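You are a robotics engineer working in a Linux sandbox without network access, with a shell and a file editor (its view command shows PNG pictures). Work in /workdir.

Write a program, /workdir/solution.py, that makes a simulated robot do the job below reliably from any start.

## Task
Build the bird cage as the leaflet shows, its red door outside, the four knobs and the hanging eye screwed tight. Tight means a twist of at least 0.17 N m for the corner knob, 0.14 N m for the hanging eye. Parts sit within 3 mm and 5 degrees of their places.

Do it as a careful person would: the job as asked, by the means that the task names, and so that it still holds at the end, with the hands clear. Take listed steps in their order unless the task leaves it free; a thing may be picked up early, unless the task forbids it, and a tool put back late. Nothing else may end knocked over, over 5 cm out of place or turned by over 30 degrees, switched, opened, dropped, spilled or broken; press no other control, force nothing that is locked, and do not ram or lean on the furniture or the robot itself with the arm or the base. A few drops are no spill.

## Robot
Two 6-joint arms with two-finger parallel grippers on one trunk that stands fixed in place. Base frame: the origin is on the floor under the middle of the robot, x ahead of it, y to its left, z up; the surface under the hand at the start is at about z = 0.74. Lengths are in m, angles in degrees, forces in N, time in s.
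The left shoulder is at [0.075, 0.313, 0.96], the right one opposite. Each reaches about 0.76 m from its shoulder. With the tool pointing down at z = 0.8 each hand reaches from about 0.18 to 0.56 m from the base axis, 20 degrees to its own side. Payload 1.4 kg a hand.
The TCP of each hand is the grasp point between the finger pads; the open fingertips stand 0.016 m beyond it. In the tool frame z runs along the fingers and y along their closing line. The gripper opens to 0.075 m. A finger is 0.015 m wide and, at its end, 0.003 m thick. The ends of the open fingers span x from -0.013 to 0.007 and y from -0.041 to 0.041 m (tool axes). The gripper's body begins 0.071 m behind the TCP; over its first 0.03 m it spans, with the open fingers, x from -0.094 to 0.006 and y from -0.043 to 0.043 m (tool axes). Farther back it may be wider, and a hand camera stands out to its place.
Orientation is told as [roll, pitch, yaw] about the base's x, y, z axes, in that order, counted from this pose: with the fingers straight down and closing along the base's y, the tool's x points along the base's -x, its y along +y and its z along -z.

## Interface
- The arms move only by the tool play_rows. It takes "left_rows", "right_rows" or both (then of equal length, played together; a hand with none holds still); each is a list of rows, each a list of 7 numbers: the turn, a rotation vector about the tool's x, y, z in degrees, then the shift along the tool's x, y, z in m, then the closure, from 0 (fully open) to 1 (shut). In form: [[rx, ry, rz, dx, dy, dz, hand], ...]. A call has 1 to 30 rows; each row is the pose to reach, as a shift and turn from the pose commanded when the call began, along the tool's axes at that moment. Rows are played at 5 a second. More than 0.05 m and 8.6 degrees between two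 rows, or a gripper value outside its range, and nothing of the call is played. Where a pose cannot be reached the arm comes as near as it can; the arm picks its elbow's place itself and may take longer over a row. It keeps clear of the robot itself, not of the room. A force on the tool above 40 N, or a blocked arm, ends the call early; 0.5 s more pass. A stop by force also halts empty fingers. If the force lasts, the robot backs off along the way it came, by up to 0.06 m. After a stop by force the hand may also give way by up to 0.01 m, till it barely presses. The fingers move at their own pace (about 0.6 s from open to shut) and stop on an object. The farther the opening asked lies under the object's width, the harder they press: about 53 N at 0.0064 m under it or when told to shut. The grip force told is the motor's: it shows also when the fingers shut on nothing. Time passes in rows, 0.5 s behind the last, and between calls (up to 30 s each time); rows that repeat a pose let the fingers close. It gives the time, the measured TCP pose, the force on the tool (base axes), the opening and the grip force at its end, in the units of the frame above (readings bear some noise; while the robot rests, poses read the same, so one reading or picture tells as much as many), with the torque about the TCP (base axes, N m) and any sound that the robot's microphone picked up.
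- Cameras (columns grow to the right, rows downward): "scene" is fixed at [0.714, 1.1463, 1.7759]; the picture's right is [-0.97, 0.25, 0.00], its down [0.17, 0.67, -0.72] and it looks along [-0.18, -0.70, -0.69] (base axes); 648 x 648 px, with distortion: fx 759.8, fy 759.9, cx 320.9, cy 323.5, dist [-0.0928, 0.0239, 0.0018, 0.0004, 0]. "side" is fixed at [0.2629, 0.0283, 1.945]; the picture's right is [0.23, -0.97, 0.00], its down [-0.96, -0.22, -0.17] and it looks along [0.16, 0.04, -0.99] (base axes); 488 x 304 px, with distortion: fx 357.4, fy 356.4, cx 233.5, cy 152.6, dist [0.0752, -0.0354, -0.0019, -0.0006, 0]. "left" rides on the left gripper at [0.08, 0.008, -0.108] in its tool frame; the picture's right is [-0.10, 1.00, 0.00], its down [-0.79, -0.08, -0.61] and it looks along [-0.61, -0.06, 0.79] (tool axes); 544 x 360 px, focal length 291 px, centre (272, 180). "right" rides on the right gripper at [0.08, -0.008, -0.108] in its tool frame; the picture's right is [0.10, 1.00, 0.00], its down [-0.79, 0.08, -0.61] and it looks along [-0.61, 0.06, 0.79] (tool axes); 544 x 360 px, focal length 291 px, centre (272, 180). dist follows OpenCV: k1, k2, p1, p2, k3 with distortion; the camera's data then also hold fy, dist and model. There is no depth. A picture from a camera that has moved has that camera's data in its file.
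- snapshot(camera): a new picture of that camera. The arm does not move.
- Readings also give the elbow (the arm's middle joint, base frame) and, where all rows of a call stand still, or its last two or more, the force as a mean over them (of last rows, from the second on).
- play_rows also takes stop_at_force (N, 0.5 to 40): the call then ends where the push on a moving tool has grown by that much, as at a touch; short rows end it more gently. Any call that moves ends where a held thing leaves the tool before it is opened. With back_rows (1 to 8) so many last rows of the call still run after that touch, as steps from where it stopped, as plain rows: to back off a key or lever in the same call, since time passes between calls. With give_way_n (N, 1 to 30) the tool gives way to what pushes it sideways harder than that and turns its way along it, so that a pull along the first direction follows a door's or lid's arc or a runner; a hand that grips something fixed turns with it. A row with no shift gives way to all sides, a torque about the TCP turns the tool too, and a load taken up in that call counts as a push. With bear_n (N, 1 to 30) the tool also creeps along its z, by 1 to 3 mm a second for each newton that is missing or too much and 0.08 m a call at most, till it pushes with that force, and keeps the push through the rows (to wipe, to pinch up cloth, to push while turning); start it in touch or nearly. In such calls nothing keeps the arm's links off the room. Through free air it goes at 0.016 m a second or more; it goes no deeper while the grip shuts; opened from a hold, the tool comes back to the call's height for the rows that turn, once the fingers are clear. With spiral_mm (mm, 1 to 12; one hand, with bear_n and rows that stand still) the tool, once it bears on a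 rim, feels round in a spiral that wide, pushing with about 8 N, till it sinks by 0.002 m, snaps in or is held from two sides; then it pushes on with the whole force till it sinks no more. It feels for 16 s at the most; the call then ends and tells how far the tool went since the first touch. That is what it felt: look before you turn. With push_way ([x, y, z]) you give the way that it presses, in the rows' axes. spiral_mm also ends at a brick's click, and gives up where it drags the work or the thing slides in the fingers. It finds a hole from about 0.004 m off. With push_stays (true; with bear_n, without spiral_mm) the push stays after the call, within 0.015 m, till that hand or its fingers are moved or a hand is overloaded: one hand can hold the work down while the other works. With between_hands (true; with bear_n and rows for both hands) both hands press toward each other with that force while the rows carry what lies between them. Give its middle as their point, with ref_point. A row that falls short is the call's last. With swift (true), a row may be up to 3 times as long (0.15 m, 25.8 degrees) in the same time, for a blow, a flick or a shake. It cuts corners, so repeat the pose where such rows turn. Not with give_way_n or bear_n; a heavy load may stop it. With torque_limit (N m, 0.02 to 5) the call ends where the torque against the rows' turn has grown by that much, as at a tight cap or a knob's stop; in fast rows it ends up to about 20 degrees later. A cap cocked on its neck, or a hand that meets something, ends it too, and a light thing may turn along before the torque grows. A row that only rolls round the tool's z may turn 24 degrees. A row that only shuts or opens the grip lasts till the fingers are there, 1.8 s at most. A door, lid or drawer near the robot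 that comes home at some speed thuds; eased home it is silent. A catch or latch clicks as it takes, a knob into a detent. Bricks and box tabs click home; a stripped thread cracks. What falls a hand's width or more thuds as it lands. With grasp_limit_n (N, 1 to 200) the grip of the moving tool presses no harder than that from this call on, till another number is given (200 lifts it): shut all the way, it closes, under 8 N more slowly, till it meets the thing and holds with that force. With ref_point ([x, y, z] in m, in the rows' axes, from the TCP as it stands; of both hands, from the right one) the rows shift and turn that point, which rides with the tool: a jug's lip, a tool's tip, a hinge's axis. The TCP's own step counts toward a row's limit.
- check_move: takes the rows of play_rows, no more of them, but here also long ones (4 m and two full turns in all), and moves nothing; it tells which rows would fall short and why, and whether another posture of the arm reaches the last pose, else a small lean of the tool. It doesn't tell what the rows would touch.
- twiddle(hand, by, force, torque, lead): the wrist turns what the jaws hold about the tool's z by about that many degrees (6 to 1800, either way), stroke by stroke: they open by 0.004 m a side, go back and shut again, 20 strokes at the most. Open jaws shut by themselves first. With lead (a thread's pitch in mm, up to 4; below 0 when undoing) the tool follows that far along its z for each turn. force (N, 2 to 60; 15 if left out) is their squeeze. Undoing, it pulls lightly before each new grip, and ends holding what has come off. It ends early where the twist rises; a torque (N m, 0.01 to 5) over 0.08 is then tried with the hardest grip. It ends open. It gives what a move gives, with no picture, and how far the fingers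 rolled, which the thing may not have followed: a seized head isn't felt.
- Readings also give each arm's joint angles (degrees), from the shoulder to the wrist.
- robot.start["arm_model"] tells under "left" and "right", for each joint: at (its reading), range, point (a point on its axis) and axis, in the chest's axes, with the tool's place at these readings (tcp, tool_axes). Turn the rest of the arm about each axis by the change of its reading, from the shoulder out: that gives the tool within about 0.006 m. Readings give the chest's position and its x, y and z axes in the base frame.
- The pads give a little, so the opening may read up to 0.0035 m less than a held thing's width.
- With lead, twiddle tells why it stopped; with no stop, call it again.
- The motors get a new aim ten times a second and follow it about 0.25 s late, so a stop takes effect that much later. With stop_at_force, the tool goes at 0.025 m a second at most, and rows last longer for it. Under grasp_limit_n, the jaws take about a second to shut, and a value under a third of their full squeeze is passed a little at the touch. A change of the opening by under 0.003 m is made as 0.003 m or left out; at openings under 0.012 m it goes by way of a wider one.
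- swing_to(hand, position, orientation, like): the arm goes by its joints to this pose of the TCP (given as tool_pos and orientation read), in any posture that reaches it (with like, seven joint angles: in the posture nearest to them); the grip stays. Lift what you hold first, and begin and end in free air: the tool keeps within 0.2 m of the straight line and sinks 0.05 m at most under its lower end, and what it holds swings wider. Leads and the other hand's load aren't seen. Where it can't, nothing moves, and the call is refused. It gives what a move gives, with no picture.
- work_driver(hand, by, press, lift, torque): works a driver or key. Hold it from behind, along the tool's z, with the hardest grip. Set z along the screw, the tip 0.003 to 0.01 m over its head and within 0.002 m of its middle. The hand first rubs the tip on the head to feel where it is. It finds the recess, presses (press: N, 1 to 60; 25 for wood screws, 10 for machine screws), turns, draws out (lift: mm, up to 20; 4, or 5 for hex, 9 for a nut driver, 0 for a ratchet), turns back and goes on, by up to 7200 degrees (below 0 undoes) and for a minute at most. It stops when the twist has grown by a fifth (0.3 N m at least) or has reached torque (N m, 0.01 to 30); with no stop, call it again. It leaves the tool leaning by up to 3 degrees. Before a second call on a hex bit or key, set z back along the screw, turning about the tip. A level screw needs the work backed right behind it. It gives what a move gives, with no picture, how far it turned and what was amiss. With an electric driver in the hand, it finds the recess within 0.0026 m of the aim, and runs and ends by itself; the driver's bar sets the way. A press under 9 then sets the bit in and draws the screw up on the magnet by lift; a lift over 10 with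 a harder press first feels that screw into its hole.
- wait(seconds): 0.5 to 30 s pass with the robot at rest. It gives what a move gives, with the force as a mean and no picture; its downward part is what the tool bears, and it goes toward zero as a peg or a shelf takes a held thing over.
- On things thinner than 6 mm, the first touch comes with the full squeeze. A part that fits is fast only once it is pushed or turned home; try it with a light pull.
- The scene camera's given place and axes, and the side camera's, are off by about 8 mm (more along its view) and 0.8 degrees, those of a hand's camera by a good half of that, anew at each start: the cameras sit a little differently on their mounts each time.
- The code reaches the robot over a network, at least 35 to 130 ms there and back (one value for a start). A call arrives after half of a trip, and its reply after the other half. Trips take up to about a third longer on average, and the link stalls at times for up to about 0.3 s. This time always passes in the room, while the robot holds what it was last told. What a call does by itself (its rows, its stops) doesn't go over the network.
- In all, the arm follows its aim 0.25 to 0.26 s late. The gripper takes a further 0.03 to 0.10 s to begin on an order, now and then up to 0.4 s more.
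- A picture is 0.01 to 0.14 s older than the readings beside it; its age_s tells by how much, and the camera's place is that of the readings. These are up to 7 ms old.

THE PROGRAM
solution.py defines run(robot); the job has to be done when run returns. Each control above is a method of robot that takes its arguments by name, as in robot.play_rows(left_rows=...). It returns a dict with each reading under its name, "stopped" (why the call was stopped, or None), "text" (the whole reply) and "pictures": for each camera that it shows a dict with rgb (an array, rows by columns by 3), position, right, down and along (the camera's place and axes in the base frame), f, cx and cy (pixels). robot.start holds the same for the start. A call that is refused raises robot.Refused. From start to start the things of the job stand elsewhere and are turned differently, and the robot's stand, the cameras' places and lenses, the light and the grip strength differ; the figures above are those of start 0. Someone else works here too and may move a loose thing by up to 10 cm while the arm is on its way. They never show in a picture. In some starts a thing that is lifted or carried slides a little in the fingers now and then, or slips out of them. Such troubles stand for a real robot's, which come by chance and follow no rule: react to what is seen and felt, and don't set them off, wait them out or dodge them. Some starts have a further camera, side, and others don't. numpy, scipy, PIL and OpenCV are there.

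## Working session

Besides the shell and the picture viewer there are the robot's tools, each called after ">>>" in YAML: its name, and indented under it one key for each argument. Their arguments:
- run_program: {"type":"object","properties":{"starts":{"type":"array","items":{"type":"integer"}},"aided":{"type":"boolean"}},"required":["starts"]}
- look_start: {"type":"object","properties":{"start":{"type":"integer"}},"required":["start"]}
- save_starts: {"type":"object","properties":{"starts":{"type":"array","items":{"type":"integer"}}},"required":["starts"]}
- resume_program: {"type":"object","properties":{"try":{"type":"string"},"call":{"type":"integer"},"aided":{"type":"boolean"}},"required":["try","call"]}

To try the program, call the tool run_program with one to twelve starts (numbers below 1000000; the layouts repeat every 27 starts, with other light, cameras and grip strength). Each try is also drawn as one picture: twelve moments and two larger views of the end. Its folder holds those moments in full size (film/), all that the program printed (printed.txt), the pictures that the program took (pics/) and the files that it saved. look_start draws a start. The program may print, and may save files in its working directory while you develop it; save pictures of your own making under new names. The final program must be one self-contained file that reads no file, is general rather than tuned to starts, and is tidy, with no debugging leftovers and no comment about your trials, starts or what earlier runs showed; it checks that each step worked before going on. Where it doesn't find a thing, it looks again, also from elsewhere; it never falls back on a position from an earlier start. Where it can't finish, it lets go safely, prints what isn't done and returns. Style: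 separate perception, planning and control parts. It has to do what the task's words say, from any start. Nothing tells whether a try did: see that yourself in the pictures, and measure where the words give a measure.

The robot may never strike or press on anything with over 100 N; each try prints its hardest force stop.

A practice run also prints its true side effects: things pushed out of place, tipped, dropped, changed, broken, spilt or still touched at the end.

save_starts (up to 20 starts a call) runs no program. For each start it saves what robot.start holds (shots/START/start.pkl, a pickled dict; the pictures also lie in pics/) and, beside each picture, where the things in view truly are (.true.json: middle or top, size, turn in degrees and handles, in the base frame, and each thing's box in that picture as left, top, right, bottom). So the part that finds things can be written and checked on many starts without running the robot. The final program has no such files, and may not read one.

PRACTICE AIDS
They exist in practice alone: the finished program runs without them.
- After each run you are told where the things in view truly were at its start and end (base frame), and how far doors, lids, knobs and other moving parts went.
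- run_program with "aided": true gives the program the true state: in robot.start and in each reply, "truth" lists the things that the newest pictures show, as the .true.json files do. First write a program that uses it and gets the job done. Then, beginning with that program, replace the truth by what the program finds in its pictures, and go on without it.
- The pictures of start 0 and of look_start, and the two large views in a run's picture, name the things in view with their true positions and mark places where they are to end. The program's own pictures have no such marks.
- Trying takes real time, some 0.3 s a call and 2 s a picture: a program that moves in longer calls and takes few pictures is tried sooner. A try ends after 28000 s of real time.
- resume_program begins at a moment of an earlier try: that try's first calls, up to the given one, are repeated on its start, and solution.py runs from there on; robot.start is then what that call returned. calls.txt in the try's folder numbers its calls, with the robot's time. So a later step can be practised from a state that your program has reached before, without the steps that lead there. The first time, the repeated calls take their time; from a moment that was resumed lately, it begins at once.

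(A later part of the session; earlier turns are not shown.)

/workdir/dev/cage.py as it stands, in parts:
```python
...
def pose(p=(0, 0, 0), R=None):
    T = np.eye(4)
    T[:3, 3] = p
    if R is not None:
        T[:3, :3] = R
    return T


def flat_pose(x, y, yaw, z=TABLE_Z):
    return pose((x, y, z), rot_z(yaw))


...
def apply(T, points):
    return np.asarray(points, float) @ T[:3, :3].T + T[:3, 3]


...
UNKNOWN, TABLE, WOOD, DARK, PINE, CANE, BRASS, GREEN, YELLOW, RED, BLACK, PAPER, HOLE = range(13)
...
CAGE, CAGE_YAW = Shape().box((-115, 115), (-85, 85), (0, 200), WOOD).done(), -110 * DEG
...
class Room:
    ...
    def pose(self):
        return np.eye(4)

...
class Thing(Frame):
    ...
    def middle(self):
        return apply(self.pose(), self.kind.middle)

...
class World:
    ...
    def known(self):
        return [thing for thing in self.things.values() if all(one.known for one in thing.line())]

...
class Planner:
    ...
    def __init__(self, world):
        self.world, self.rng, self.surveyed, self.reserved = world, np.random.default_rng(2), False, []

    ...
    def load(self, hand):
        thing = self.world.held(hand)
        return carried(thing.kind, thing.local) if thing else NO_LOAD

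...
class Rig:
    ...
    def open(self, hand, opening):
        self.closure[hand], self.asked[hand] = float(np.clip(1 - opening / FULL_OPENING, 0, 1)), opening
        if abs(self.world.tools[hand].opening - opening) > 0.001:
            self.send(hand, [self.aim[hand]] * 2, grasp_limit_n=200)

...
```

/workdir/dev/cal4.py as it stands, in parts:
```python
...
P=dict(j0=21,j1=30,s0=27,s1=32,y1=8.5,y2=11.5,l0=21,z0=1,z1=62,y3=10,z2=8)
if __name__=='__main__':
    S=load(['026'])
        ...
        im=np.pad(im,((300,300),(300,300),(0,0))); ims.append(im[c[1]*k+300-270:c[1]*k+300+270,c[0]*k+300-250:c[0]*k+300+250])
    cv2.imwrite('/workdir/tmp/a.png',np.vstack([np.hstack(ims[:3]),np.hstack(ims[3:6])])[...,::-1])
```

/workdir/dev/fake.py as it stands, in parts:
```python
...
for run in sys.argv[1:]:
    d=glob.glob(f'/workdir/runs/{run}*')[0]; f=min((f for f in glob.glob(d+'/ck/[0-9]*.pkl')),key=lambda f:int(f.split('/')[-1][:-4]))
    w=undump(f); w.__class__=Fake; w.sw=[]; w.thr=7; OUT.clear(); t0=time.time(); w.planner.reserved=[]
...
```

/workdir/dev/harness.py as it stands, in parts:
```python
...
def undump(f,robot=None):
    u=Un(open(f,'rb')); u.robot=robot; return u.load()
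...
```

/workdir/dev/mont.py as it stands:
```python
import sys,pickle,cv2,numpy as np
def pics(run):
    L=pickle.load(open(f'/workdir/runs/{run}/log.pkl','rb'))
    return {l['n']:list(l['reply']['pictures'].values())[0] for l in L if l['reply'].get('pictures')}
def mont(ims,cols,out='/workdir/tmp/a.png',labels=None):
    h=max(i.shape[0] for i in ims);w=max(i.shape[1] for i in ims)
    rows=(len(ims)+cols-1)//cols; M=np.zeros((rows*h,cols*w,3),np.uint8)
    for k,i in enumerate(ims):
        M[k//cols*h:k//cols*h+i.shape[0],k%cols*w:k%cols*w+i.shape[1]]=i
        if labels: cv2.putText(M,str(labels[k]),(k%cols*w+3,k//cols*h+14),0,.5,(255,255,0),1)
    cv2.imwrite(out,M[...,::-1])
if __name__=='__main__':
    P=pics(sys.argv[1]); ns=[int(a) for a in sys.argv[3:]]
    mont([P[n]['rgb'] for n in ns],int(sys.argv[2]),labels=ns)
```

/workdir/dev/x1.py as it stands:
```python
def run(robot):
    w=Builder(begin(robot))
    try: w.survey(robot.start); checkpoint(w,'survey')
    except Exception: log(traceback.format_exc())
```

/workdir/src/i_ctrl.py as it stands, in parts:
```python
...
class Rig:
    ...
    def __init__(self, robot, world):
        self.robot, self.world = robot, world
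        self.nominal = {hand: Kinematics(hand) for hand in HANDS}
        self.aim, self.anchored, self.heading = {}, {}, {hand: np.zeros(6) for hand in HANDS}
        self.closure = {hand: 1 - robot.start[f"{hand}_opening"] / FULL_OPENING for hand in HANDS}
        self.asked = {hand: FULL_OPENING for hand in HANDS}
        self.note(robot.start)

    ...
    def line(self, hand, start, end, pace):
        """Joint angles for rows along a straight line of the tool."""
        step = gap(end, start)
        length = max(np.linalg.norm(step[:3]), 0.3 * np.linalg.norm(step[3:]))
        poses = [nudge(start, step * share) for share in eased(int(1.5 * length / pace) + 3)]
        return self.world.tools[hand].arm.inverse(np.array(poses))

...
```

>>> run_program:
  starts: [27,28,29,30,31,32,33,34,35]

```text
start 27: the program ran to its end; ended at 2 s after 3 calls; force stops 0; side effects: none; picture: runs/033_start27/film.png
truly, at the start (base frame, m): cage base middle [0.56, 0.186, 0.838], turned 28.0 degrees; cage floor insert middle [0.395, -0.085, 0.753], turned -90.0 degrees; short cage panel middle [0.45, 0.43, 0.823], turned -90.0 degrees; short cage panel middle [0.51, 0.43, 0.823], turned -90.0 degrees; doorway cage panel middle [0.565, 0.43, 0.823], turned -90.0 degrees; long cage panel middle [0.63, 0.43, 0.823], turned -90.0 degrees; cage door middle [0.57, 0.566, 0.753], turned 143.0 degrees; corner post middle [0.38, 0.515, 0.828], turned -90.0 degrees; corner post middle [0.38, 0.458, 0.828], turned -90.0 degrees; corner post middle [0.38, 0.401, 0.828], turned -90.0 degrees; corner post middle [0.38, 0.344, 0.828], turned -90.0 degrees; perch middle [0.43, 0.578, 0.787], turned -90.0 degrees; seed cup middle [0.476, -0.306, 0.755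], turned 52.0 degrees; perch middle [0.51, 0.578, 0.787], turned -90.0 degrees; seed cup middle [0.376, -0.309, 0.755], turned 93.0 degrees; cage roof middle [0.565, -0.113, 0.771], turned -87.0 degrees
truly, at the end (base frame, m): cage base middle [0.56, 0.186, 0.838], turned 28.0 degrees; cage floor insert middle [0.395, -0.085, 0.753], turned -90.0 degrees; short cage panel middle [0.45, 0.43, 0.823], turned -90.0 degrees; short cage panel middle [0.51, 0.43, 0.823], turned -90.0 degrees; doorway cage panel middle [0.565, 0.43, 0.823], turned -90.0 degrees; long cage panel middle [0.63, 0.43, 0.823], turned -90.0 degrees; cage door middle [0.57, 0.566, 0.753], turned 143.0 degrees; corner post middle [0.38, 0.515, 0.828], turned -90.0 degrees; corner post middle [0.38, 0.458, 0.828], turned -90.0 degrees; corner post middle [0.38, 0.401, 0.828], turned -90.0 degrees; corner post middle [0.38, 0.344, 0.828], turned -90.0 degrees; perch middle [0.43, 0.578, 0.787], turned -90.0 degrees; seed cup middle [0.476, -0.306, 0.755], turned 52.0 degrees; perch middle [0.51, 0.578, 0.787], turned -90.0 degrees; seed cup middle [0.376, -0.309, 0.755], turned 93.0 degrees; cage roof middle [0.565, -0.113, 0.771], turned -87.0 degrees

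start 28: the program ran to its end; ended at 53 s after 23 calls; force stops 0; side effects: none; picture: runs/033_start28/film.png
truly, at the start (base frame, m): cage base middle [0.571, 0.163, 0.838], turned 8.0 degrees; cage floor insert middle [0.392, -0.126, 0.753], turned -89.0 degrees; short cage panel middle [0.45, 0.38, 0.823], turned -90.0 degrees; short cage panel middle [0.51, 0.38, 0.823], turned -90.0 degrees; doorway cage panel middle [0.565, 0.38, 0.823], turned -90.0 degrees; long cage panel middle [0.63, 0.38, 0.823], turned -90.0 degrees; cage door middle [0.338, 0.601, 0.745], turned -67.0 degrees; corner post middle [0.38, 0.465, 0.828], turned -90.0 degrees; corner post middle [0.38, 0.408, 0.828], turned -90.0 degrees; corner post middle [0.38, 0.351, 0.828], turned -90.0 degrees; corner post middle [0.38, 0.294, 0.828], turned -90.0 degrees; perch middle [0.43, 0.528, 0.787], turned -90.0 degrees; seed cup middle [0.424, -0.267, 0.755], turned 47.0 degrees; perch middle [0.51, 0.528, 0.787], turned -90.0 degrees; seed cup middle [0.572, -0.37, 0.755], turned -11.0 degrees; cage roof middle [0.579, -0.153, 0.771], turned -84.0 degrees
truly, at the end (base frame, m): cage base middle [0.571, 0.163, 0.838], turned 8.0 degrees; cage floor insert middle [0.392, -0.126, 0.753], turned -89.0 degrees; short cage panel middle [0.45, 0.38, 0.823], turned -90.0 degrees; short cage panel middle [0.51, 0.38, 0.823], turned -90.0 degrees; doorway cage panel middle [0.565, 0.38, 0.823], turned -90.0 degrees; long cage panel middle [0.63, 0.38, 0.823], turned -90.0 degrees; cage door middle [0.338, 0.601, 0.745], turned -67.0 degrees; corner post middle [0.38, 0.465, 0.828], turned -90.0 degrees; corner post middle [0.38, 0.408, 0.828], turned -90.0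 degrees; corner post middle [0.38, 0.351, 0.828], turned -90.0 degrees; corner post middle [0.38, 0.294, 0.828], turned -90.0 degrees; perch middle [0.43, 0.528, 0.787], turned -90.0 degrees; seed cup middle [0.424, -0.267, 0.755], turned 47.0 degrees; perch middle [0.51, 0.528, 0.787], turned -90.0 degrees; seed cup middle [0.572, -0.37, 0.755], turned -11.0 degrees; cage roof middle [0.579, -0.153, 0.771], turned -84.0 degrees

start 29: the program ran to its end; ended at 50 s after 22 calls; force stops 0; side effects: none; picture: runs/033_start29/film.png
truly, at the start (base frame, m): cage base middle [0.596, -0.046, 0.838], turned -179.0 degrees; cage floor insert middle [0.388, -0.271, 0.753], turned 90.0 degrees; short cage panel middle [0.45, 0.28, 0.823], turned -90.0 degrees; short cage panel middle [0.51, 0.28, 0.823], turned -90.0 degrees; doorway cage panel middle [0.565, 0.28, 0.823], turned -90.0 degrees; long cage panel middle [0.63, 0.28, 0.823], turned -90.0 degrees; cage door middle [0.401, 0.512, 0.745], turned 113.0 degrees; corner post middle [0.38, 0.365, 0.828], turned -90.0 degrees; corner post middle [0.38, 0.308, 0.828], turned -90.0 degrees; corner post middle [0.38, 0.251, 0.828], turned -90.0 degrees; corner post middle [0.38, 0.194, 0.828], turned -90.0 degrees; perch middle [0.43, 0.428, 0.787], turned -90.0 degrees; seed cup middle [0.45, -0.472, 0.755], turned -49.0 degrees; perch middle [0.51, 0.428, 0.787], turned -90.0 degrees; seed cup middle [0.52, -0.51, 0.755], turned 6.0 degrees; cage roof middle [0.599, -0.291, 0.771], turned -81.0 degrees
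truly, at the end (base frame, m): cage base middle [0.596, -0.046, 0.838], turned -179.0 degrees; cage floor insert middle [0.388, -0.271, 0.753], turned 90.0 degrees; short cage panel middle [0.45, 0.28, 0.823], turned -90.0 degrees; short cage panel middle [0.51, 0.28, 0.823], turned -90.0 degrees; doorway cage panel middle [0.565, 0.28, 0.823], turned -90.0 degrees; long cage panel middle [0.63, 0.28, 0.823], turned -90.0 degrees; cage door middle [0.401, 0.512, 0.745], turned 113.0 degrees; corner post middle [0.38, 0.365, 0.828], turned -90.0 degrees; corner post middle [0.38, 0.308, 0.828], turned -90.0 degrees; corner post middle [0.38, 0.251, 0.828], turned -90.0 degrees; corner post middle [0.38, 0.194, 0.828], turned -90.0 degrees; perch middle [0.43, 0.428, 0.787], turned -90.0 degrees; seed cup middle [0.45, -0.472, 0.755], turned -49.0 degrees; perch middle [0.51, 0.428, 0.787], turned -90.0 degrees; seed cup middle [0.52, -0.51, 0.755], turned 6.0 degrees; cage roof middle [0.599, -0.291, 0.771], turned -81.0 degrees

start 30: the program ran to its end; ended at 52 s after 22 calls; force stops 0; side effects: none; picture: runs/033_start30/film.png
truly, at the start (base frame, m): cage base middle [0.552, 0.08, 0.838], turned 70.0 degrees; cage floor insert middle [0.393, -0.258, 0.753], turned 90.0 degrees; short cage panel middle [0.45, 0.33, 0.823], turned -90.0 degrees; short cage panel middle [0.51, 0.33, 0.823], turned -90.0 degrees; doorway cage panel middle [0.565, 0.33, 0.823], turned -90.0 degrees; long cage panel middle [0.63, 0.33, 0.823], turned -90.0 degrees; cage door middle [0.444, 0.598, 0.745], turned -46.0 degrees; corner post middle [0.38, 0.415, 0.828], turned -90.0 degrees; corner post middle [0.38, 0.358, 0.828], turned -90.0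 degrees; corner post middle [0.38, 0.301, 0.828], turned -90.0 degrees; corner post middle [0.38, 0.244, 0.828], turned -90.0 degrees; perch middle [0.43, 0.478, 0.787], turned -90.0 degrees; seed cup middle [0.444, -0.38, 0.755], turned -92.0 degrees; perch middle [0.51, 0.478, 0.787], turned -90.0 degrees; seed cup middle [0.508, -0.464, 0.755], turned -155.0 degrees; cage roof middle [0.568, -0.203, 0.771], turned -96.0 degrees
truly, at the end (base frame, m): cage base middle [0.552, 0.08, 0.838], turned 70.0 degrees; cage floor insert middle [0.393, -0.258, 0.753], turned 90.0 degrees; short cage panel middle [0.45, 0.33, 0.823], turned -90.0 degrees; short cage panel middle [0.51, 0.33, 0.823], turned -90.0 degrees; doorway cage panel middle [0.565, 0.33, 0.823], turned -90.0 degrees; long cage panel middle [0.63, 0.33, 0.823], turned -90.0 degrees; cage door middle [0.444, 0.598, 0.745], turned -46.0 degrees; corner post middle [0.38, 0.415, 0.828], turned -90.0 degrees; corner post middle [0.38, 0.358, 0.828], turned -90.0 degrees; corner post middle [0.38, 0.301, 0.828], turned -90.0 degrees; corner post middle [0.38, 0.244, 0.828], turned -90.0 degrees; perch middle [0.43, 0.478, 0.787], turned -90.0 degrees; seed cup middle [0.444, -0.38, 0.755], turned -92.0 degrees; perch middle [0.51, 0.478, 0.787], turned -90.0 degrees; seed cup middle [0.508, -0.464, 0.755], turned -155.0 degrees; cage roof middle [0.568, -0.203, 0.771], turned -96.0 degrees

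start 31: the program ran to its end; ended at 54 s after 23 calls; force stops 0; side effects: none; picture: runs/033_start31/film.png
truly, at the start (base frame, m): cage base middle [0.569, 0.089, 0.838], turned -178.0 degrees; cage floor insert middle [0.31, -0.167, 0.753], turned -90.0 degrees; short cage panel middle [0.4, 0.33, 0.823], turned -90.0 degrees; short cage panel middle [0.46, 0.33, 0.823], turned -90.0 degrees; doorway cage panel middle [0.515, 0.33, 0.823], turned -90.0 degrees; long cage panel middle [0.58, 0.33, 0.823], turned -90.0 degrees; cage door middle [0.704, 0.353, 0.745], turned 49.0 degrees; corner post middle [0.33, 0.415, 0.828], turned -90.0 degrees; corner post middle [0.33, 0.358, 0.828], turned -90.0 degrees; corner post middle [0.33, 0.301, 0.828], turned -90.0 degrees; corner post middle [0.33, 0.244, 0.828], turned -90.0 degrees; perch middle [0.38, 0.478, 0.787], turned -90.0 degrees; seed cup middle [0.308, -0.313, 0.755], turned 147.0 degrees; perch middle [0.46, 0.478, 0.787], turned -90.0 degrees; seed cup middle [0.543, -0.408, 0.755], turned 128.0 degrees; cage roof middle [0.555, -0.183, 0.771], turned 179.0 degrees
truly, at the end (base frame, m): cage base middle [0.569, 0.089, 0.838], turned -178.0 degrees; cage floor insert middle [0.31, -0.167, 0.753], turned -90.0 degrees; short cage panel middle [0.4, 0.33, 0.823], turned -90.0 degrees; short cage panel middle [0.46, 0.33, 0.823], turned -90.0 degrees; doorway cage panel middle [0.515, 0.33, 0.823], turned -90.0 degrees; long cage panel middle [0.58, 0.33, 0.823], turned -90.0 degrees; cage door middle [0.704, 0.353, 0.745], turned 49.0 degrees; corner post middle [0.33, 0.415, 0.828], turned -90.0 degrees; corner post middle [0.33, 0.358, 0.828], turned -90.0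 degrees; corner post middle [0.33, 0.301, 0.828], turned -90.0 degrees; corner post middle [0.33, 0.244, 0.828], turned -90.0 degrees; perch middle [0.38, 0.478, 0.787], turned -90.0 degrees; seed cup middle [0.308, -0.313, 0.755], turned 147.0 degrees; perch middle [0.46, 0.478, 0.787], turned -90.0 degrees; seed cup middle [0.543, -0.408, 0.755], turned 128.0 degrees; cage roof middle [0.555, -0.183, 0.771], turned 179.0 degrees

start 32: the program ran to its end; ended at 52 s after 22 calls; force stops 0; side effects: none; picture: runs/033_start32/film.png
truly, at the start (base frame, m): cage base middle [0.491, 0.005, 0.838], turned 160.0 degrees; cage floor insert middle [0.329, -0.25, 0.753], turned -85.0 degrees; short cage panel middle [0.4, 0.28, 0.823], turned -90.0 degrees; short cage panel middle [0.46, 0.28, 0.823], turned -90.0 degrees; doorway cage panel middle [0.515, 0.28, 0.823], turned -90.0 degrees; long cage panel middle [0.58, 0.28, 0.823], turned -90.0 degrees; cage door middle [0.468, 0.509, 0.745], turned -137.0 degrees; corner post middle [0.33, 0.365, 0.828], turned -90.0 degrees; corner post middle [0.33, 0.308, 0.828], turned -90.0 degrees; corner post middle [0.33, 0.251, 0.828], turned -90.0 degrees; corner post middle [0.33, 0.194, 0.828], turned -90.0 degrees; perch middle [0.38, 0.428, 0.787], turned -90.0 degrees; seed cup middle [0.439, -0.23, 0.755], turned 13.0 degrees; perch middle [0.46, 0.428, 0.787], turned -90.0 degrees; seed cup middle [0.472, -0.399, 0.755], turned 9.0 degrees; cage roof middle [0.601, -0.254, 0.771], turned -95.0 degrees
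truly, at the end (base frame, m): cage base middle [0.491, 0.005, 0.838], turned 160.0 degrees; cage floor insert middle [0.329, -0.25, 0.753], turned -85.0 degrees; short cage panel middle [0.4, 0.28, 0.823], turned -90.0 degrees; short cage panel middle [0.46, 0.28, 0.823], turned -90.0 degrees; doorway cage panel middle [0.515, 0.28, 0.823], turned -90.0 degrees; long cage panel middle [0.58, 0.28, 0.823], turned -90.0 degrees; cage door middle [0.468, 0.509, 0.745], turned -137.0 degrees; corner post middle [0.33, 0.365, 0.828], turned -90.0 degrees; corner post middle [0.33, 0.308, 0.828], turned -90.0 degrees; corner post middle [0.33, 0.251, 0.828], turned -90.0 degrees; corner post middle [0.33, 0.194, 0.828], turned -90.0 degrees; perch middle [0.38, 0.428, 0.787], turned -90.0 degrees; seed cup middle [0.439, -0.23, 0.755], turned 13.0 degrees; perch middle [0.46, 0.428, 0.787], turned -90.0 degrees; seed cup middle [0.472, -0.399, 0.755], turned 9.0 degrees; cage roof middle [0.601, -0.254, 0.771], turned -95.0 degrees

start 33: the program ran to its end; ended at 51 s after 22 calls; force stops 0; side effects: none; picture: runs/033_start33/film.png
truly, at the start (base frame, m): cage base middle [0.609, -0.054, 0.838], turned 84.0 degrees; cage floor insert middle [0.409, -0.299, 0.753], turned -103.0 degrees; short cage panel middle [0.45, 0.23, 0.823], turned -90.0 degrees; short cage panel middle [0.51, 0.23, 0.823], turned -90.0 degrees; doorway cage panel middle [0.565, 0.23, 0.823], turned -90.0 degrees; long cage panel middle [0.63, 0.23, 0.823], turned -90.0 degrees; cage door middle [0.469, 0.458, 0.745], turned -175.0 degrees; corner post middle [0.38, 0.315, 0.828], turned -90.0 degrees; corner post middle [0.38, 0.258, 0.828], turned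 -90.0 degrees; corner post middle [0.38, 0.201, 0.828], turned -90.0 degrees; corner post middle [0.38, 0.144, 0.828], turned -90.0 degrees; perch middle [0.43, 0.378, 0.787], turned -90.0 degrees; seed cup middle [0.325, -0.459, 0.755], turned -92.0 degrees; perch middle [0.51, 0.378, 0.787], turned -90.0 degrees; seed cup middle [0.456, -0.581, 0.755], turned 12.0 degrees; cage roof middle [0.617, -0.36, 0.771], turned -105.0 degrees
truly, at the end (base frame, m): cage base middle [0.609, -0.054, 0.838], turned 84.0 degrees; cage floor insert middle [0.409, -0.299, 0.753], turned -103.0 degrees; short cage panel middle [0.45, 0.23, 0.823], turned -90.0 degrees; short cage panel middle [0.51, 0.23, 0.823], turned -90.0 degrees; doorway cage panel middle [0.565, 0.23, 0.823], turned -90.0 degrees; long cage panel middle [0.63, 0.23, 0.823], turned -90.0 degrees; cage door middle [0.469, 0.458, 0.745], turned -175.0 degrees; corner post middle [0.38, 0.315, 0.828], turned -90.0 degrees; corner post middle [0.38, 0.258, 0.828], turned -90.0 degrees; corner post middle [0.38, 0.201, 0.828], turned -90.0 degrees; corner post middle [0.38, 0.144, 0.828], turned -90.0 degrees; perch middle [0.43, 0.378, 0.787], turned -90.0 degrees; seed cup middle [0.325, -0.459, 0.755], turned -92.0 degrees; perch middle [0.51, 0.378, 0.787], turned -90.0 degrees; seed cup middle [0.456, -0.581, 0.755], turned 12.0 degrees; cage roof middle [0.617, -0.36, 0.771], turned -105.0 degrees

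start 34: the program ran to its end; ended at 53 s after 23 calls; force stops 0; side effects: none; picture: runs/033_start34/film.png
truly, at the start (base frame, m): cage base middle [0.47, 0.065, 0.838], turned -90.0 degrees; cage floor insert middle [0.381, -0.195, 0.753], turned 110.0 degrees; short cage panel middle [0.4, 0.33, 0.823], turned -90.0 degrees; short cage panel middle [0.46, 0.33, 0.823], turned -90.0 degrees; doorway cage panel middle [0.515, 0.33, 0.823], turned -90.0 degrees; long cage panel middle [0.58, 0.33, 0.823], turned -90.0 degrees; cage door middle [0.68, 0.377, 0.745], turned 36.0 degrees; corner post middle [0.33, 0.415, 0.828], turned -90.0 degrees; corner post middle [0.33, 0.358, 0.828], turned -90.0 degrees; corner post middle [0.33, 0.301, 0.828], turned -90.0 degrees; corner post middle [0.33, 0.244, 0.828], turned -90.0 degrees; perch middle [0.38, 0.478, 0.787], turned -90.0 degrees; seed cup middle [0.355, -0.437, 0.755], turned -119.0 degrees; perch middle [0.46, 0.478, 0.787], turned -90.0 degrees; seed cup middle [0.459, -0.463, 0.755], turned -176.0 degrees; cage roof middle [0.593, -0.214, 0.771], turned 100.0 degrees
truly, at the end (base frame, m): cage base middle [0.47, 0.065, 0.838], turned -90.0 degrees; cage floor insert middle [0.381, -0.195, 0.753], turned 110.0 degrees; short cage panel middle [0.4, 0.33, 0.823], turned -90.0 degrees; short cage panel middle [0.46, 0.33, 0.823], turned -90.0 degrees; doorway cage panel middle [0.515, 0.33, 0.823], turned -90.0 degrees; long cage panel middle [0.58, 0.33, 0.823], turned -90.0 degrees; cage door middle [0.68, 0.377, 0.745], turned 36.0 degrees; corner post middle [0.33, 0.415, 0.828], turned -90.0 degrees; corner post middle [0.33, 0.358, 0.828], turned -90.0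 degrees; corner post middle [0.33, 0.301, 0.828], turned -90.0 degrees; corner post middle [0.33, 0.244, 0.828], turned -90.0 degrees; perch middle [0.38, 0.478, 0.787], turned -90.0 degrees; seed cup middle [0.355, -0.437, 0.755], turned -119.0 degrees; perch middle [0.46, 0.478, 0.787], turned -90.0 degrees; seed cup middle [0.459, -0.463, 0.755], turned -176.0 degrees; cage roof middle [0.593, -0.214, 0.771], turned 100.0 degrees

start 35: the program ran to its end; ended at 51 s after 22 calls; force stops 0; side effects: none; picture: runs/033_start35/film.png
truly, at the start (base frame, m): cage base middle [0.501, 0.132, 0.838], turned -147.0 degrees; cage floor insert middle [0.33, -0.139, 0.753], turned -86.0 degrees; short cage panel middle [0.4, 0.38, 0.823], turned -90.0 degrees; short cage panel middle [0.46, 0.38, 0.823], turned -90.0 degrees; doorway cage panel middle [0.515, 0.38, 0.823], turned -90.0 degrees; long cage panel middle [0.58, 0.38, 0.823], turned -90.0 degrees; cage door middle [0.31, 0.6, 0.745], turned -180.0 degrees; corner post middle [0.33, 0.465, 0.828], turned -90.0 degrees; corner post middle [0.33, 0.408, 0.828], turned -90.0 degrees; corner post middle [0.33, 0.351, 0.828], turned -90.0 degrees; corner post middle [0.33, 0.294, 0.828], turned -90.0 degrees; perch middle [0.38, 0.528, 0.787], turned -90.0 degrees; seed cup middle [0.485, -0.362, 0.755], turned -1.0 degrees; perch middle [0.46, 0.528, 0.787], turned -90.0 degrees; seed cup middle [0.297, -0.313, 0.755], turned 91.0 degrees; cage roof middle [0.539, -0.169, 0.771], turned 177.0 degrees
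truly, at the end (base frame, m): cage base middle [0.501, 0.132, 0.838], turned -147.0 degrees; cage floor insert middle [0.33, -0.139, 0.753], turned -86.0 degrees; short cage panel middle [0.4, 0.38, 0.823], turned -90.0 degrees; short cage panel middle [0.46, 0.38, 0.823], turned -90.0 degrees; doorway cage panel middle [0.515, 0.38, 0.823], turned -90.0 degrees; long cage panel middle [0.58, 0.38, 0.823], turned -90.0 degrees; cage door middle [0.31, 0.6, 0.745], turned -180.0 degrees; corner post middle [0.33, 0.465, 0.828], turned -90.0 degrees; corner post middle [0.33, 0.408, 0.828], turned -90.0 degrees; corner post middle [0.33, 0.351, 0.828], turned -90.0 degrees; corner post middle [0.33, 0.294, 0.828], turned -90.0 degrees; perch middle [0.38, 0.528, 0.787], turned -90.0 degrees; seed cup middle [0.485, -0.362, 0.755], turned -1.0 degrees; perch middle [0.46, 0.528, 0.787], turned -90.0 degrees; seed cup middle [0.297, -0.313, 0.755], turned 91.0 degrees; cage roof middle [0.539, -0.169, 0.771], turned 177.0 degrees
```

```bash
cd /workdir/dev; ./L 033_start27 | tail -12; for s in 28 29 30 31 32 33 34 35; do ./L 033_start$s | tail -1; done
```

```text
  File "/workdir/dev/cage.py", line 1977, in send
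    reply = self.robot.play_rows(**{f"{hand}_rows": rows}, **options)
  File "/workdir/dev/harness.py", line 33, in call
    try: r=getattr(s.r,name)(**k)
           ~~~~~~~~~~~~~~~~~^^^^^
           ~~~~~~~~~~~~^^
Refused: -0.0013333333333334085 is not a number from 0 to 1

[23] CHECKPOINT survey 53s 46r
[22] CHECKPOINT survey 50s 57r
[22] CHECKPOINT survey 52s 56r
[23] CHECKPOINT survey 54s 50r
[22] CHECKPOINT survey 52s 56r
[22] CHECKPOINT survey 50s 55r
[23] CHECKPOINT survey 53s 56r
[22] CHECKPOINT survey 51s 54r
```

```bash
cd /workdir/dev; (python fake.py 033_start28 033_start29 033_start30 033_start31 > /tmp/f1.txt 2>&1 &  python fake.py 033_start32 033_start33 033_start34 033_start35 > /tmp/f2.txt 2>&1; wait); cat /tmp/f1.txt /tmp/f2.txt | cut -c1-900
```

```text
033_start28 17s  | site [0.4  0.02] [tray, knob 1, knob 2] [knob 1, knob 2] ; knob 1 4.2 l[0,0,9]p42>table ; TROUBLE there is no room for the tray ; TROUBLE there is no room for the tray ; TROUBLE there is no room for the tray ; TROUBLE there is no room for the tray ; TROUBLE there is no room for the tray ; TROUBLE there is no room for the tray ; TROUBLE there is no room for the tray ; TROUBLE there is no room for the tray ; TROUBLE there is no room for the tray ; TROUBLE there is no room for the tray ; FAIL there is no room for the tray
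033_start29 37s l60 r130 r70 l120 l90 | site [ 0.4 -0. ] [knob 1, knob 3, knob 4] [knob 1, knob 2, knob 3, knob 4] ; knob 1 4.8 l[0,0,9]p0>table ; knob 2 5.4 l[0,0,9]p30>table ; knob 3 4.9 r[0,0,9]p15>table ; knob 4 4.6 r[0,0,9]p0>table ; door 6.4 l[0,0,56]p86>air r[0,-14,59]p15
033_start30 18s r80 l60 r90 | site [0.4 0. ] [knob 2] [knob 2] ; door 7.1 l[0,0,56]p98>air r[0,-14,59]p30 ; TROUBLE no route knob 4 ; TROUBLE no route knob 4 ; FAIL knob 4 ; TROUBLE no route knob 3 ; TROUBLE no route knob 3 ; FAIL knob 3 ; eye 11.3 r[0,0,5]p81>air l[0,0,28]p90
033_start31 34s r70 r160 l60 l110 r90 | site [0.4 0. ] [tray, roof, knob 3, knob 4] [knob 2, knob 3, knob 4] ; knob 3 4.5 l[0,0,9]p0>table ; knob 4 4.5 r[0,0,9]p51>table ; cup 2 8.1 r[0,0,21]p97>air l[0,0,21]p60 ; TROUBLE no route door ; TROUBLE no route door ; FAIL door ; TROUBLE no route knob 3 ; knob 3 6.1 r[0,0,9]p0>table r[0,0,9]p75 ; eye 11.7 r[0,0,5]p70>air l[0,0,28]p75
033_start32 15s r70 r160 l50 l100 r90 | site [ 0.4  -0.01] [] [knob 3] ; knob 3 4.6 r[0,0,9]p0>table ; door 6.3 l[0,0,56]p75>air r[0,-14,59]p30
033_start33 20s r60 r150 r70 l110 | site [ 0.4  -0.04] [knob 1, knob 2, knob 3] [knob 1, knob 2, knob 3, knob 4] ; knob 3 4.4 r[0,0,9]p15>table ; door 6.2 l[0,0,56]p70>air r[0,-14,59]p15 ; TROUBLE no route eye ; TROUBLE no route eye ; FAIL eye
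033_start34 19s r60 r140 l60 l120 l90 | site [0.4 0. ] [tray, knob 4] [knob 4] ; cup 1 7.9 r[0,0,21]p99>air l[0,0,21]p30 ; TROUBLE no route door ; TROUBLE no route door ; FAIL door ; TROUBLE no route knob 1 ; knob 1 22.0 l[0,0,9]p15>table l[0,0,9]p60>air r[0,0,9]p30
033_start35 19s r70 l50 r140 l110 r90 | site [0.4 0. ] [tray, roof, knob 4] [knob 4] ; knob 4 4.5 l[0,0,9]p15>table ; cup 2 14.3 r[0,0,21]p53>air l[0,0,21]p89>air r[0,0,21]p0 ; door 6.6 l[0,0,56]p96>air r[0,-14,59]p30 ; knob 1 18.7 l[0,0,9]p15>table l[0,0,9]p65>air r[0,0,9]p45
```

```bash
cd /workdir; sed -i 's|self.closure = {hand: 1 - robot.start\[f"{hand}_opening"\] / FULL_OPENING for hand in HANDS}|self.closure = {hand: max(1 - robot.start[f"{hand}_opening"] / FULL_OPENING, 0.0) for hand in HANDS}|' src/i_ctrl.py; cd dev; cat > top.py <<'E'
"""top views of survey checkpoints: top.py run ..."""
from env import *
def first(run):
    d=glob.glob(f'/workdir/runs/{run}*')[0]; return undump(min((f for f in glob.glob(d+'/ck/[0-9]*.pkl')),key=lambda f:int(f.split('/')[-1][:-4])))
COL={TABLE:(230,230,230),WOOD:(60,110,170),DARK:(20,30,70),PINE:(150,200,225),CANE:(120,190,220),BRASS:(20,160,200),GREEN:(60,150,60),YELLOW:(0,220,240),RED:(40,40,220),PAPER:(255,255,255)}
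def top(w,title='',k=430,extra=()):
    im=np.full((int(.75*k),int(1.45*k),3),120,'uint8'); px=lambda p:np.stack([(0.75-p[...,1])*k,(0.9-p[...,0])*k],-1).astype(int)
    th=sorted(w.world.known(),key=lambda t:-t.kind.radius)
    for t in th:
        s=t.kind.shape; C=apply(t.pose(),s.corners.reshape(-1,3)).reshape(-1,8,3)
        for i in np.argsort(C[...,2].max(1)):
            cv2.fillConvexPoly(im,cv2.convexHull(px(C[i])),COL.get(s.material[i],(0,0,0)))
        if t.name[:4] in('knob','eye','door') and t.name!='doorway':
            m=t.middle(); cv2.line(im,tuple(px(m)),tuple(px(m+.035*t.pose()[:3,2])),(255,0,0),1); cv2.putText(im,t.name[-1],tuple(px(m)+(6,-4)),0,.4,(200,0,200),1)
    for sh,T in list(getattr(w.planner,'reserved',[]))+list(extra): cv2.polylines(im,[cv2.convexHull(px(apply(T,sh.corners[0])))],True,(255,0,255))
    for y in(-.3,.3): cv2.circle(im,tuple(px(np.array([.2,y]))),3,(0,0,0),-1)
    cv2.putText(im,title+' '+' '.join(t.name for t in w.things.values() if not t.known),(5,15),0,.5,(0,0,255),1); return im
if __name__=='__main__':
    ims=[top(first(r),r[-7:],extra=[(CAGE,flat_pose(.4,0,CAGE_YAW))]) for r in sys.argv[1:]]
    ims+=[ims[0]*0]*(-len(ims)%2); cv2.imwrite('/workdir/tmp/a.png',np.vstack([np.hstack(ims[i:i+2]) for i in range(0,len(ims),2)]))
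E
python top.py 033_start2{8,9} 033_start3{0,1,2,3,4,5}
```

```text
(no output)
```

View /workdir/tmp/a.png

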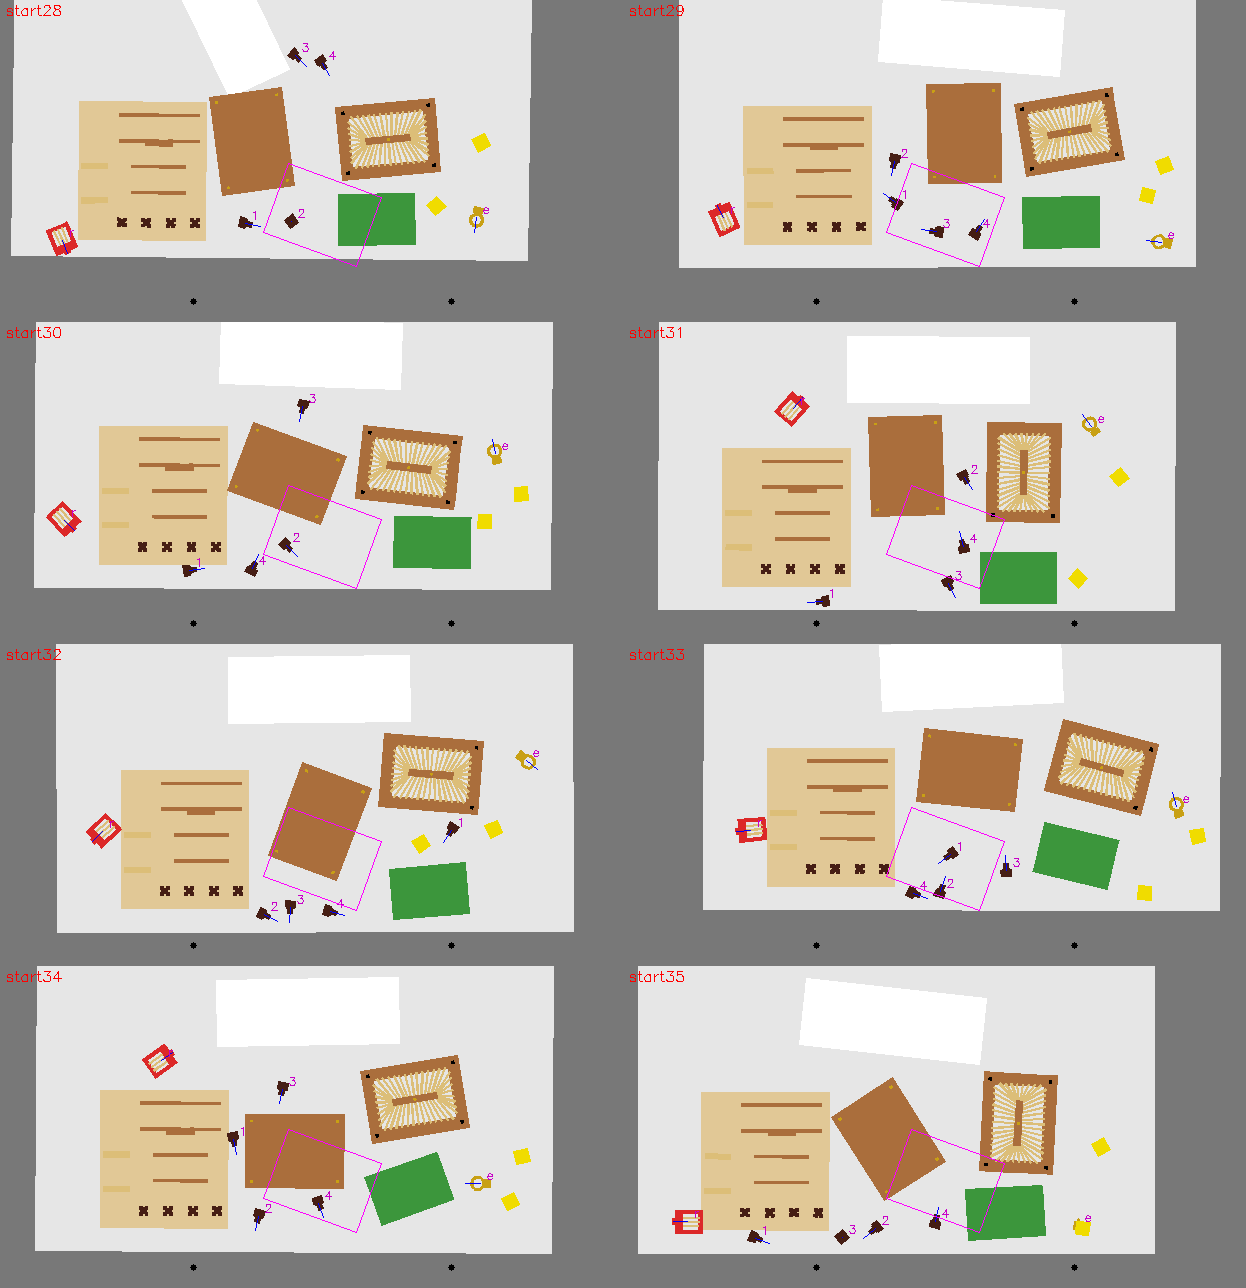

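```bash
cd /workdir/dev; cat ov.py; ls ../runs/033_start28/ov ../runs/033_start35/ov | tr '\n' ' '; cat ../src/d_see.py | sed -n 1,140p
```

```text
import sys,glob,cv2,numpy as np
# usage: ov.py run n1 n2 ... [cCOLS] [sSCALE]
run=glob.glob(f'/workdir/runs/{sys.argv[1]}*')[0]; cols=2; sc=1; ims=[]
for a in sys.argv[2:]:
    if a[0]=='c': cols=int(a[1:]); continue
    if a[0]=='s': sc=float(a[1:]); continue
    crop=None
    if ':' in a: a,c=a.split(':'); crop=[int(v) for v in c.split(',')]
    raw=a[0]=='r'; a=a.lstrip('r')
    for f in sorted(glob.glob(f'{run}/ov/{int(a):04d}_*'+('.png' if raw else '.jpg'))):
        im=cv2.imread(f)
        if raw: im=(255*(im/255.)**.6).astype("uint8")
        if crop: im=im[crop[1]:crop[3],crop[0]:crop[2]]
        elif im.shape[0]==360: im=im[:290]
        im=cv2.resize(im,None,fx=sc,fy=sc,interpolation=cv2.INTER_CUBIC); cv2.putText(im,f.split('/')[-1][:-4],(3,12),0,.45,(0,0,255),1); ims.append(im)
h=max(i.shape[0] for i in ims); w=max(i.shape[1] for i in ims); cols=min(cols,len(ims)); rows=-(-len(ims)//cols)
o=np.zeros((rows*h,cols*w,3),'uint8')
for k,i in enumerate(ims): o[k//cols*h:k//cols*h+i.shape[0],k%cols*w:k%cols*w+i.shape[1]]=i
cv2.imwrite('/workdir/tmp/a.png',o)
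../runs/033_start28/ov: 0006_scene.jpg 0006_scene.png 0006_side.jpg 0006_side.png 0009_left.jpg 0009_left.png 0011_left.jpg 0011_left.png 0013_left.jpg 0013_left.png 0017_right.jpg 0017_right.png 0019_right.jpg 0019_right.png 0021_right.jpg 0021_right.png  ../runs/033_start35/ov: 0006_scene.jpg 0006_scene.png 0006_side.jpg 0006_side.png 0008_left.jpg 0008_left.png 0010_left.jpg 0010_left.png 0012_left.jpg 0012_left.png 0016_right.jpg 0016_right.png 0018_right.jpg 0018_right.png 0020_right.jpg 0020_right.png 
# ---------------------------------------------------------------------------- perception: edges

# For each material: its tone, and how much that varies in brightness, in saturation and in hue.
TONES, TONE_SPREADS = np.hsplit(np.array([
    (4.7, 0.08, -0.12, 0.7, 0.3, 0.2), (4.85, -0.14, 0.06, 0.45, 0.09, 0.04), (4.5, 0.42, -0.37, 0.4, 0.14, 0.06),
    (3.85, 0.32, -0.24, 0.4, 0.15, 0.08), (4.9, 0.25, -0.42, 0.4, 0.09, 0.05), (4.85, 0.21, -0.31, 0.4, 0.1, 0.05),
    (4.45, 0.25, -0.75, 0.5, 0.28, 0.08), (4.4, -0.64, -0.6, 0.4, 0.16, 0.08), (4.45, 0.17, -1.05, 0.45, 0.35, 0.08),
    (4.5, 0.86, -0.14, 0.4, 0.2, 0.07), (3.9, 0.03, -0.06, 0.5, 0.08, 0.06), (5.2, 0.05, -0.1, 0.4, 0.08, 0.06),
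    (3.4, 0.2, -0.15, 0.5, 0.2, 0.1)]), 2)
GREY = np.array([0.03, -0.08])
PALM_ROW = 283


def tone(rgb):
    """Log brightness and two log colour ratios: light and colour cast only add to these."""
    logs = np.log(rgb + 12.0)
    return np.stack([logs @ (0.3, 0.5, 0.2), logs[..., 0] - logs[..., 1], logs[..., 2] - logs[..., 1]], -1)


class Picture:
    """A picture free of distortion, with the place that the robot gives for its camera."""

    def __init__(self, data):
        self.f, self.centre = float(data["f"]), np.array([data["cx"], data["cy"]], float) - 0.5
        self.rgb = np.asarray(data["rgb"])
        self.height, self.width = self.rgb.shape[:2]
        valid = np.ones((self.height, self.width), np.uint8)
        if data.get("dist") is not None:
            K = np.array([[self.f, 0, self.centre[0]], [0, self.f, self.centre[1]], [0, 0, 1]])
            given = K.copy()
            given[1, 1] = data.get("fy", self.f)
            maps = cv2.initUndistortRectifyMap(given, np.array(data["dist"], float), None, K,
                                               (self.width, self.height), cv2.CV_32FC1)
            self.rgb = cv2.remap(self.rgb, *maps, cv2.INTER_CUBIC)
            valid = cv2.remap(valid, *maps, cv2.INTER_NEAREST)
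        self.sight = cv2.erode(valid, np.ones((5, 5), np.uint8), borderValue=0) * np.float32(99)
        self.smooth = cv2.GaussianBlur(self.rgb.astype(np.float32), (0, 0), 0.6)
        axes = np.array([data["right"], data["down"], data["along"]], float).T
        self.given = pose(data["position"], Rotation.from_matrix(axes).as_matrix())

    def project(self, points):
        """Pixels of points given in the camera's frame."""
        return points[..., :2] / np.maximum(points[..., 2:], 1e-3) * self.f + self.centre

    def rays(self, pixels):
        flat = (np.asarray(pixels, float) - self.centre) / self.f
        return np.concatenate([flat, np.ones_like(flat[..., :1])], -1)

    def hide(self, centres, radii):
        """Notes that balls of the robot, given in the camera's frame, block the sight."""
        blocked = np.full_like(self.sight, 99)
        distances, angles = np.linalg.norm(centres, axis=1), np.arange(12) * math.pi / 6
        for i in np.argsort(-distances):
            if centres[i, 2] > 0.4 * distances[i]:
                size = 1.04 * radii[i] + 1.5 * distances[i] / self.f
                rim = centres[i] + size * np.column_stack([np.cos(angles), np.sin(angles)]) @ align(EZ, centres[i]).T[:2]
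                cv2.fillConvexPoly(blocked, np.round(self.project(rim)).clip(-3000, 3000).astype(np.int32), centres[i, 2])
        self.sight = np.minimum(self.sight, blocked)

    def shows(self, pixels, depth):
        """Whether points at these pixels and depths are in the picture and not behind the robot."""
        u, v = np.round(pixels).astype(int).T
        inside = (u >= 0) & (v >= 0) & (u < self.width) & (v < self.height)
        return inside & (self.sight[v * inside, u * inside] > depth)


class Tracer:
    """Casts a picture's rays at shapes whose poses are given in the camera's frame."""

    def __init__(self, picture, placed):
        self.picture = picture
        self.first = np.cumsum([0] + [len(s.kind) for s, _ in placed])
        self.R = np.concatenate([T[:3, :3] @ s.R for s, T in placed])
        self.origin = -np.einsum("nji,nj->ni", self.R, np.vstack([apply(T, s.centre) for s, T in placed]))
        self.kind, self.half, self.bore, self.material = (
            np.concatenate([getattr(s, name) for s, _ in placed]) for name in ("kind", "half", "bore", "material"))
        corners = np.concatenate([apply(T, s.corners) for s, T in placed])
        pixels = picture.project(corners)
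        self.lo, self.hi = pixels.min(1), pixels.max(1)
        self.ahead = corners[..., 2].max(1) > 0

    def cast(self, pixels):
        """For each pixel the solid that is hit (-1 for none), its depth and the normal there."""
        near = (self.hi >= pixels.min(0, initial=9999)) & (self.lo <= pixels.max(0, initial=0))
        live = np.flatnonzero(self.ahead & near.all(1))
        lo, hi, u, v = self.lo[live], self.hi[live], pixels[:, :1], pixels[:, 1:]
        ray, j = np.nonzero((u >= lo[:, 0]) & (u <= hi[:, 0]) & (v >= lo[:, 1]) & (v <= hi[:, 1]))
        j = live[j]
        o, half, kind = self.origin[j], self.half[j], self.kind[j]
        d = np.einsum("nji,nj->ni", self.R[j], self.picture.rays(pixels)[ray]) + 1e-12
        enter, leave = (-np.sign(d) * half - o) / d, (np.sign(d) * half - o) / d
        near, far = enter.max(1), leave.min(1)
        keep = np.flatnonzero((near < far) & (near > 0))
        ray, j, o, d, half, kind, near, far = (a[keep] for a in (ray, j, o, d, half, kind, near, far))
        face = enter[keep].argmax(1)
        normal = np.eye(3)[face] * -np.sign(d)
        k = np.flatnonzero(kind != BOX)
        flat = np.where((kind[k] == TUBE)[:, None], (1.0, 1.0, 0.0), 1.0)
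        of, df = o[k] * flat, d[k] * flat
        a, b, c = (df * df).sum(1), (of * df).sum(1), (of * of).sum(1)
        outer, inner = b * b - a * (c - half[k, 0] ** 2), b * b - a * (c - self.bore[j[k]] ** 2)
        t_in, t_out = (-b - np.sqrt(np.abs(outer))) / a, (-b + np.sqrt(np.abs(outer))) / a
        t = np.maximum(near[k], t_in)
        hollow = (inner > 0) & (np.abs(t + b / a) < np.sqrt(np.abs(inner)) / a)
        t = np.where(hollow, (-b + np.sqrt(np.abs(inner))) / a, t)
        curved, radial = t > near[k], (of + t[:, None] * df) * np.where(hollow, -1, 1)[:, None]
        normal[k[curved]] = radial[curved] / np.linalg.norm(radial[curved], axis=1, keepdims=True)
        near[k] = np.where((outer > 0) & (t < np.minimum(far[k], t_out)), t, np.inf)
        order = np.argsort(-near)
        order = order[np.isfinite(near[order])]
        best = np.full(len(pixels), -1)
        best[ray[order]] = order
        hit = best >= 0
        solid, depth, normals = np.full(len(pixels), -1), np.full(len(pixels), 9.0), np.zeros((len(pixels), 3))
        solid[hit], depth[hit] = j[best[hit]], near[best[hit]]
        normals[hit] = np.einsum("nij,nj->ni", self.R[solid[hit]], normal[best[hit]])
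        return solid, depth, normals

    def render(self):
        """The material and the depth at each pixel."""
        height, width = self.picture.height, self.picture.width
        material, depth = np.zeros((height // 2, width // 2), np.uint8), np.zeros((height // 2, width // 2), np.float32)
        for top, left in itertools.product(range(0, height // 2, 40), range(0, width // 2, 40)):
            v, u = np.mgrid[top:min(top + 40, height // 2), left:min(left + 40, width // 2)].reshape(2, -1)
            solid, depth[v, u], _ = self.cast(np.column_stack([u, v]) * 2 + 0.5)
            material[v, u] = np.where(solid >= 0, self.material[solid], UNKNOWN)
        return [cv2.resize(image, (width, height), interpolation=cv2.INTER_NEAREST) for image in (material, depth)]


class Marks:
    """Points on the visible edges of placed shapes, with the steps of tone expected across them."""

    def __init__(self, picture, placed, chosen):
        self.picture = picture
        columns = [self.scatter(i, *placed[i]) for i in chosen]
        self.body, self.solid, self.point, run, self.inset = map(np.concatenate, zip(*columns))
        self.aim(run)
        self.keep(picture.shows(self.pixel, self.point[:, 2]))
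        self.sort_out(Tracer(picture, placed))
```

```bash
cd /workdir/dev; cat > vs.py <<'E'
"""labels of a survey's small things on its fixed picture: vs.py run ..."""
from top import *
def one(run,cam='scene',k=1.6):
    w=first(run); d=glob.glob(f'/workdir/runs/{run}*')[0]
    im=cv2.imread(sorted(glob.glob(f'{d}/ov/*_{cam}.png'))[0]); im=(255*(im/255.)**.75).astype('uint8')
    j=json.load(open(sorted(glob.glob(f'{d}/pics/*_{cam}.json'))[0])); f=j['f']; c=np.array([j['cx'],j['cy']])-.5
    C=inv(w.world.cameras[cam].pose()); pr=lambda p:(lambda q:q[...,:2]/q[...,2:]*f+c)(apply(C,p))
    b=pr(apply(w.things['table'].pose(),CORNERS*(.35,.6,0))); lo=np.maximum(b.min(0)-10,0).astype(int); hi=b.max(0).astype(int)+10
    im=cv2.resize(im[lo[1]:hi[1],lo[0]:hi[0]],None,fx=k,fy=k,interpolation=cv2.INTER_CUBIC)
    for t in w.world.known():
        if t.parent is w.world.room and t.kind.radius<.06:
            p=((pr(t.middle())-lo)*k).astype(int); cv2.circle(im,tuple(p),int(14*k*(.7+t.kind.radius*10)),(255,0,255),1); cv2.putText(im,t.name[0]+t.name[-1],tuple(p+(16,-10)),0,.45,(255,0,0),1)
    cv2.putText(im,run[-7:]+' '+' '.join(t.name for t in w.things.values() if not t.known),(5,15),0,.5,(0,0,255),1); return im
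if __name__=='__main__':
    ims=[one(r) for r in sys.argv[1:]]; h=max(i.shape[0] for i in ims); W=max(i.shape[1] for i in ims); n=min(2,len(ims))
    o=np.zeros((-(-len(ims)//n)*h,n*W,3),'uint8')
    for k,i in enumerate(ims): o[k//n*h:k//n*h+i.shape[0],k%n*W:k%n*W+i.shape[1]]=i
    cv2.imwrite('/workdir/tmp/a.png',o)
E
python vs.py 033_start28 033_start35
```

```text
(no output)
```

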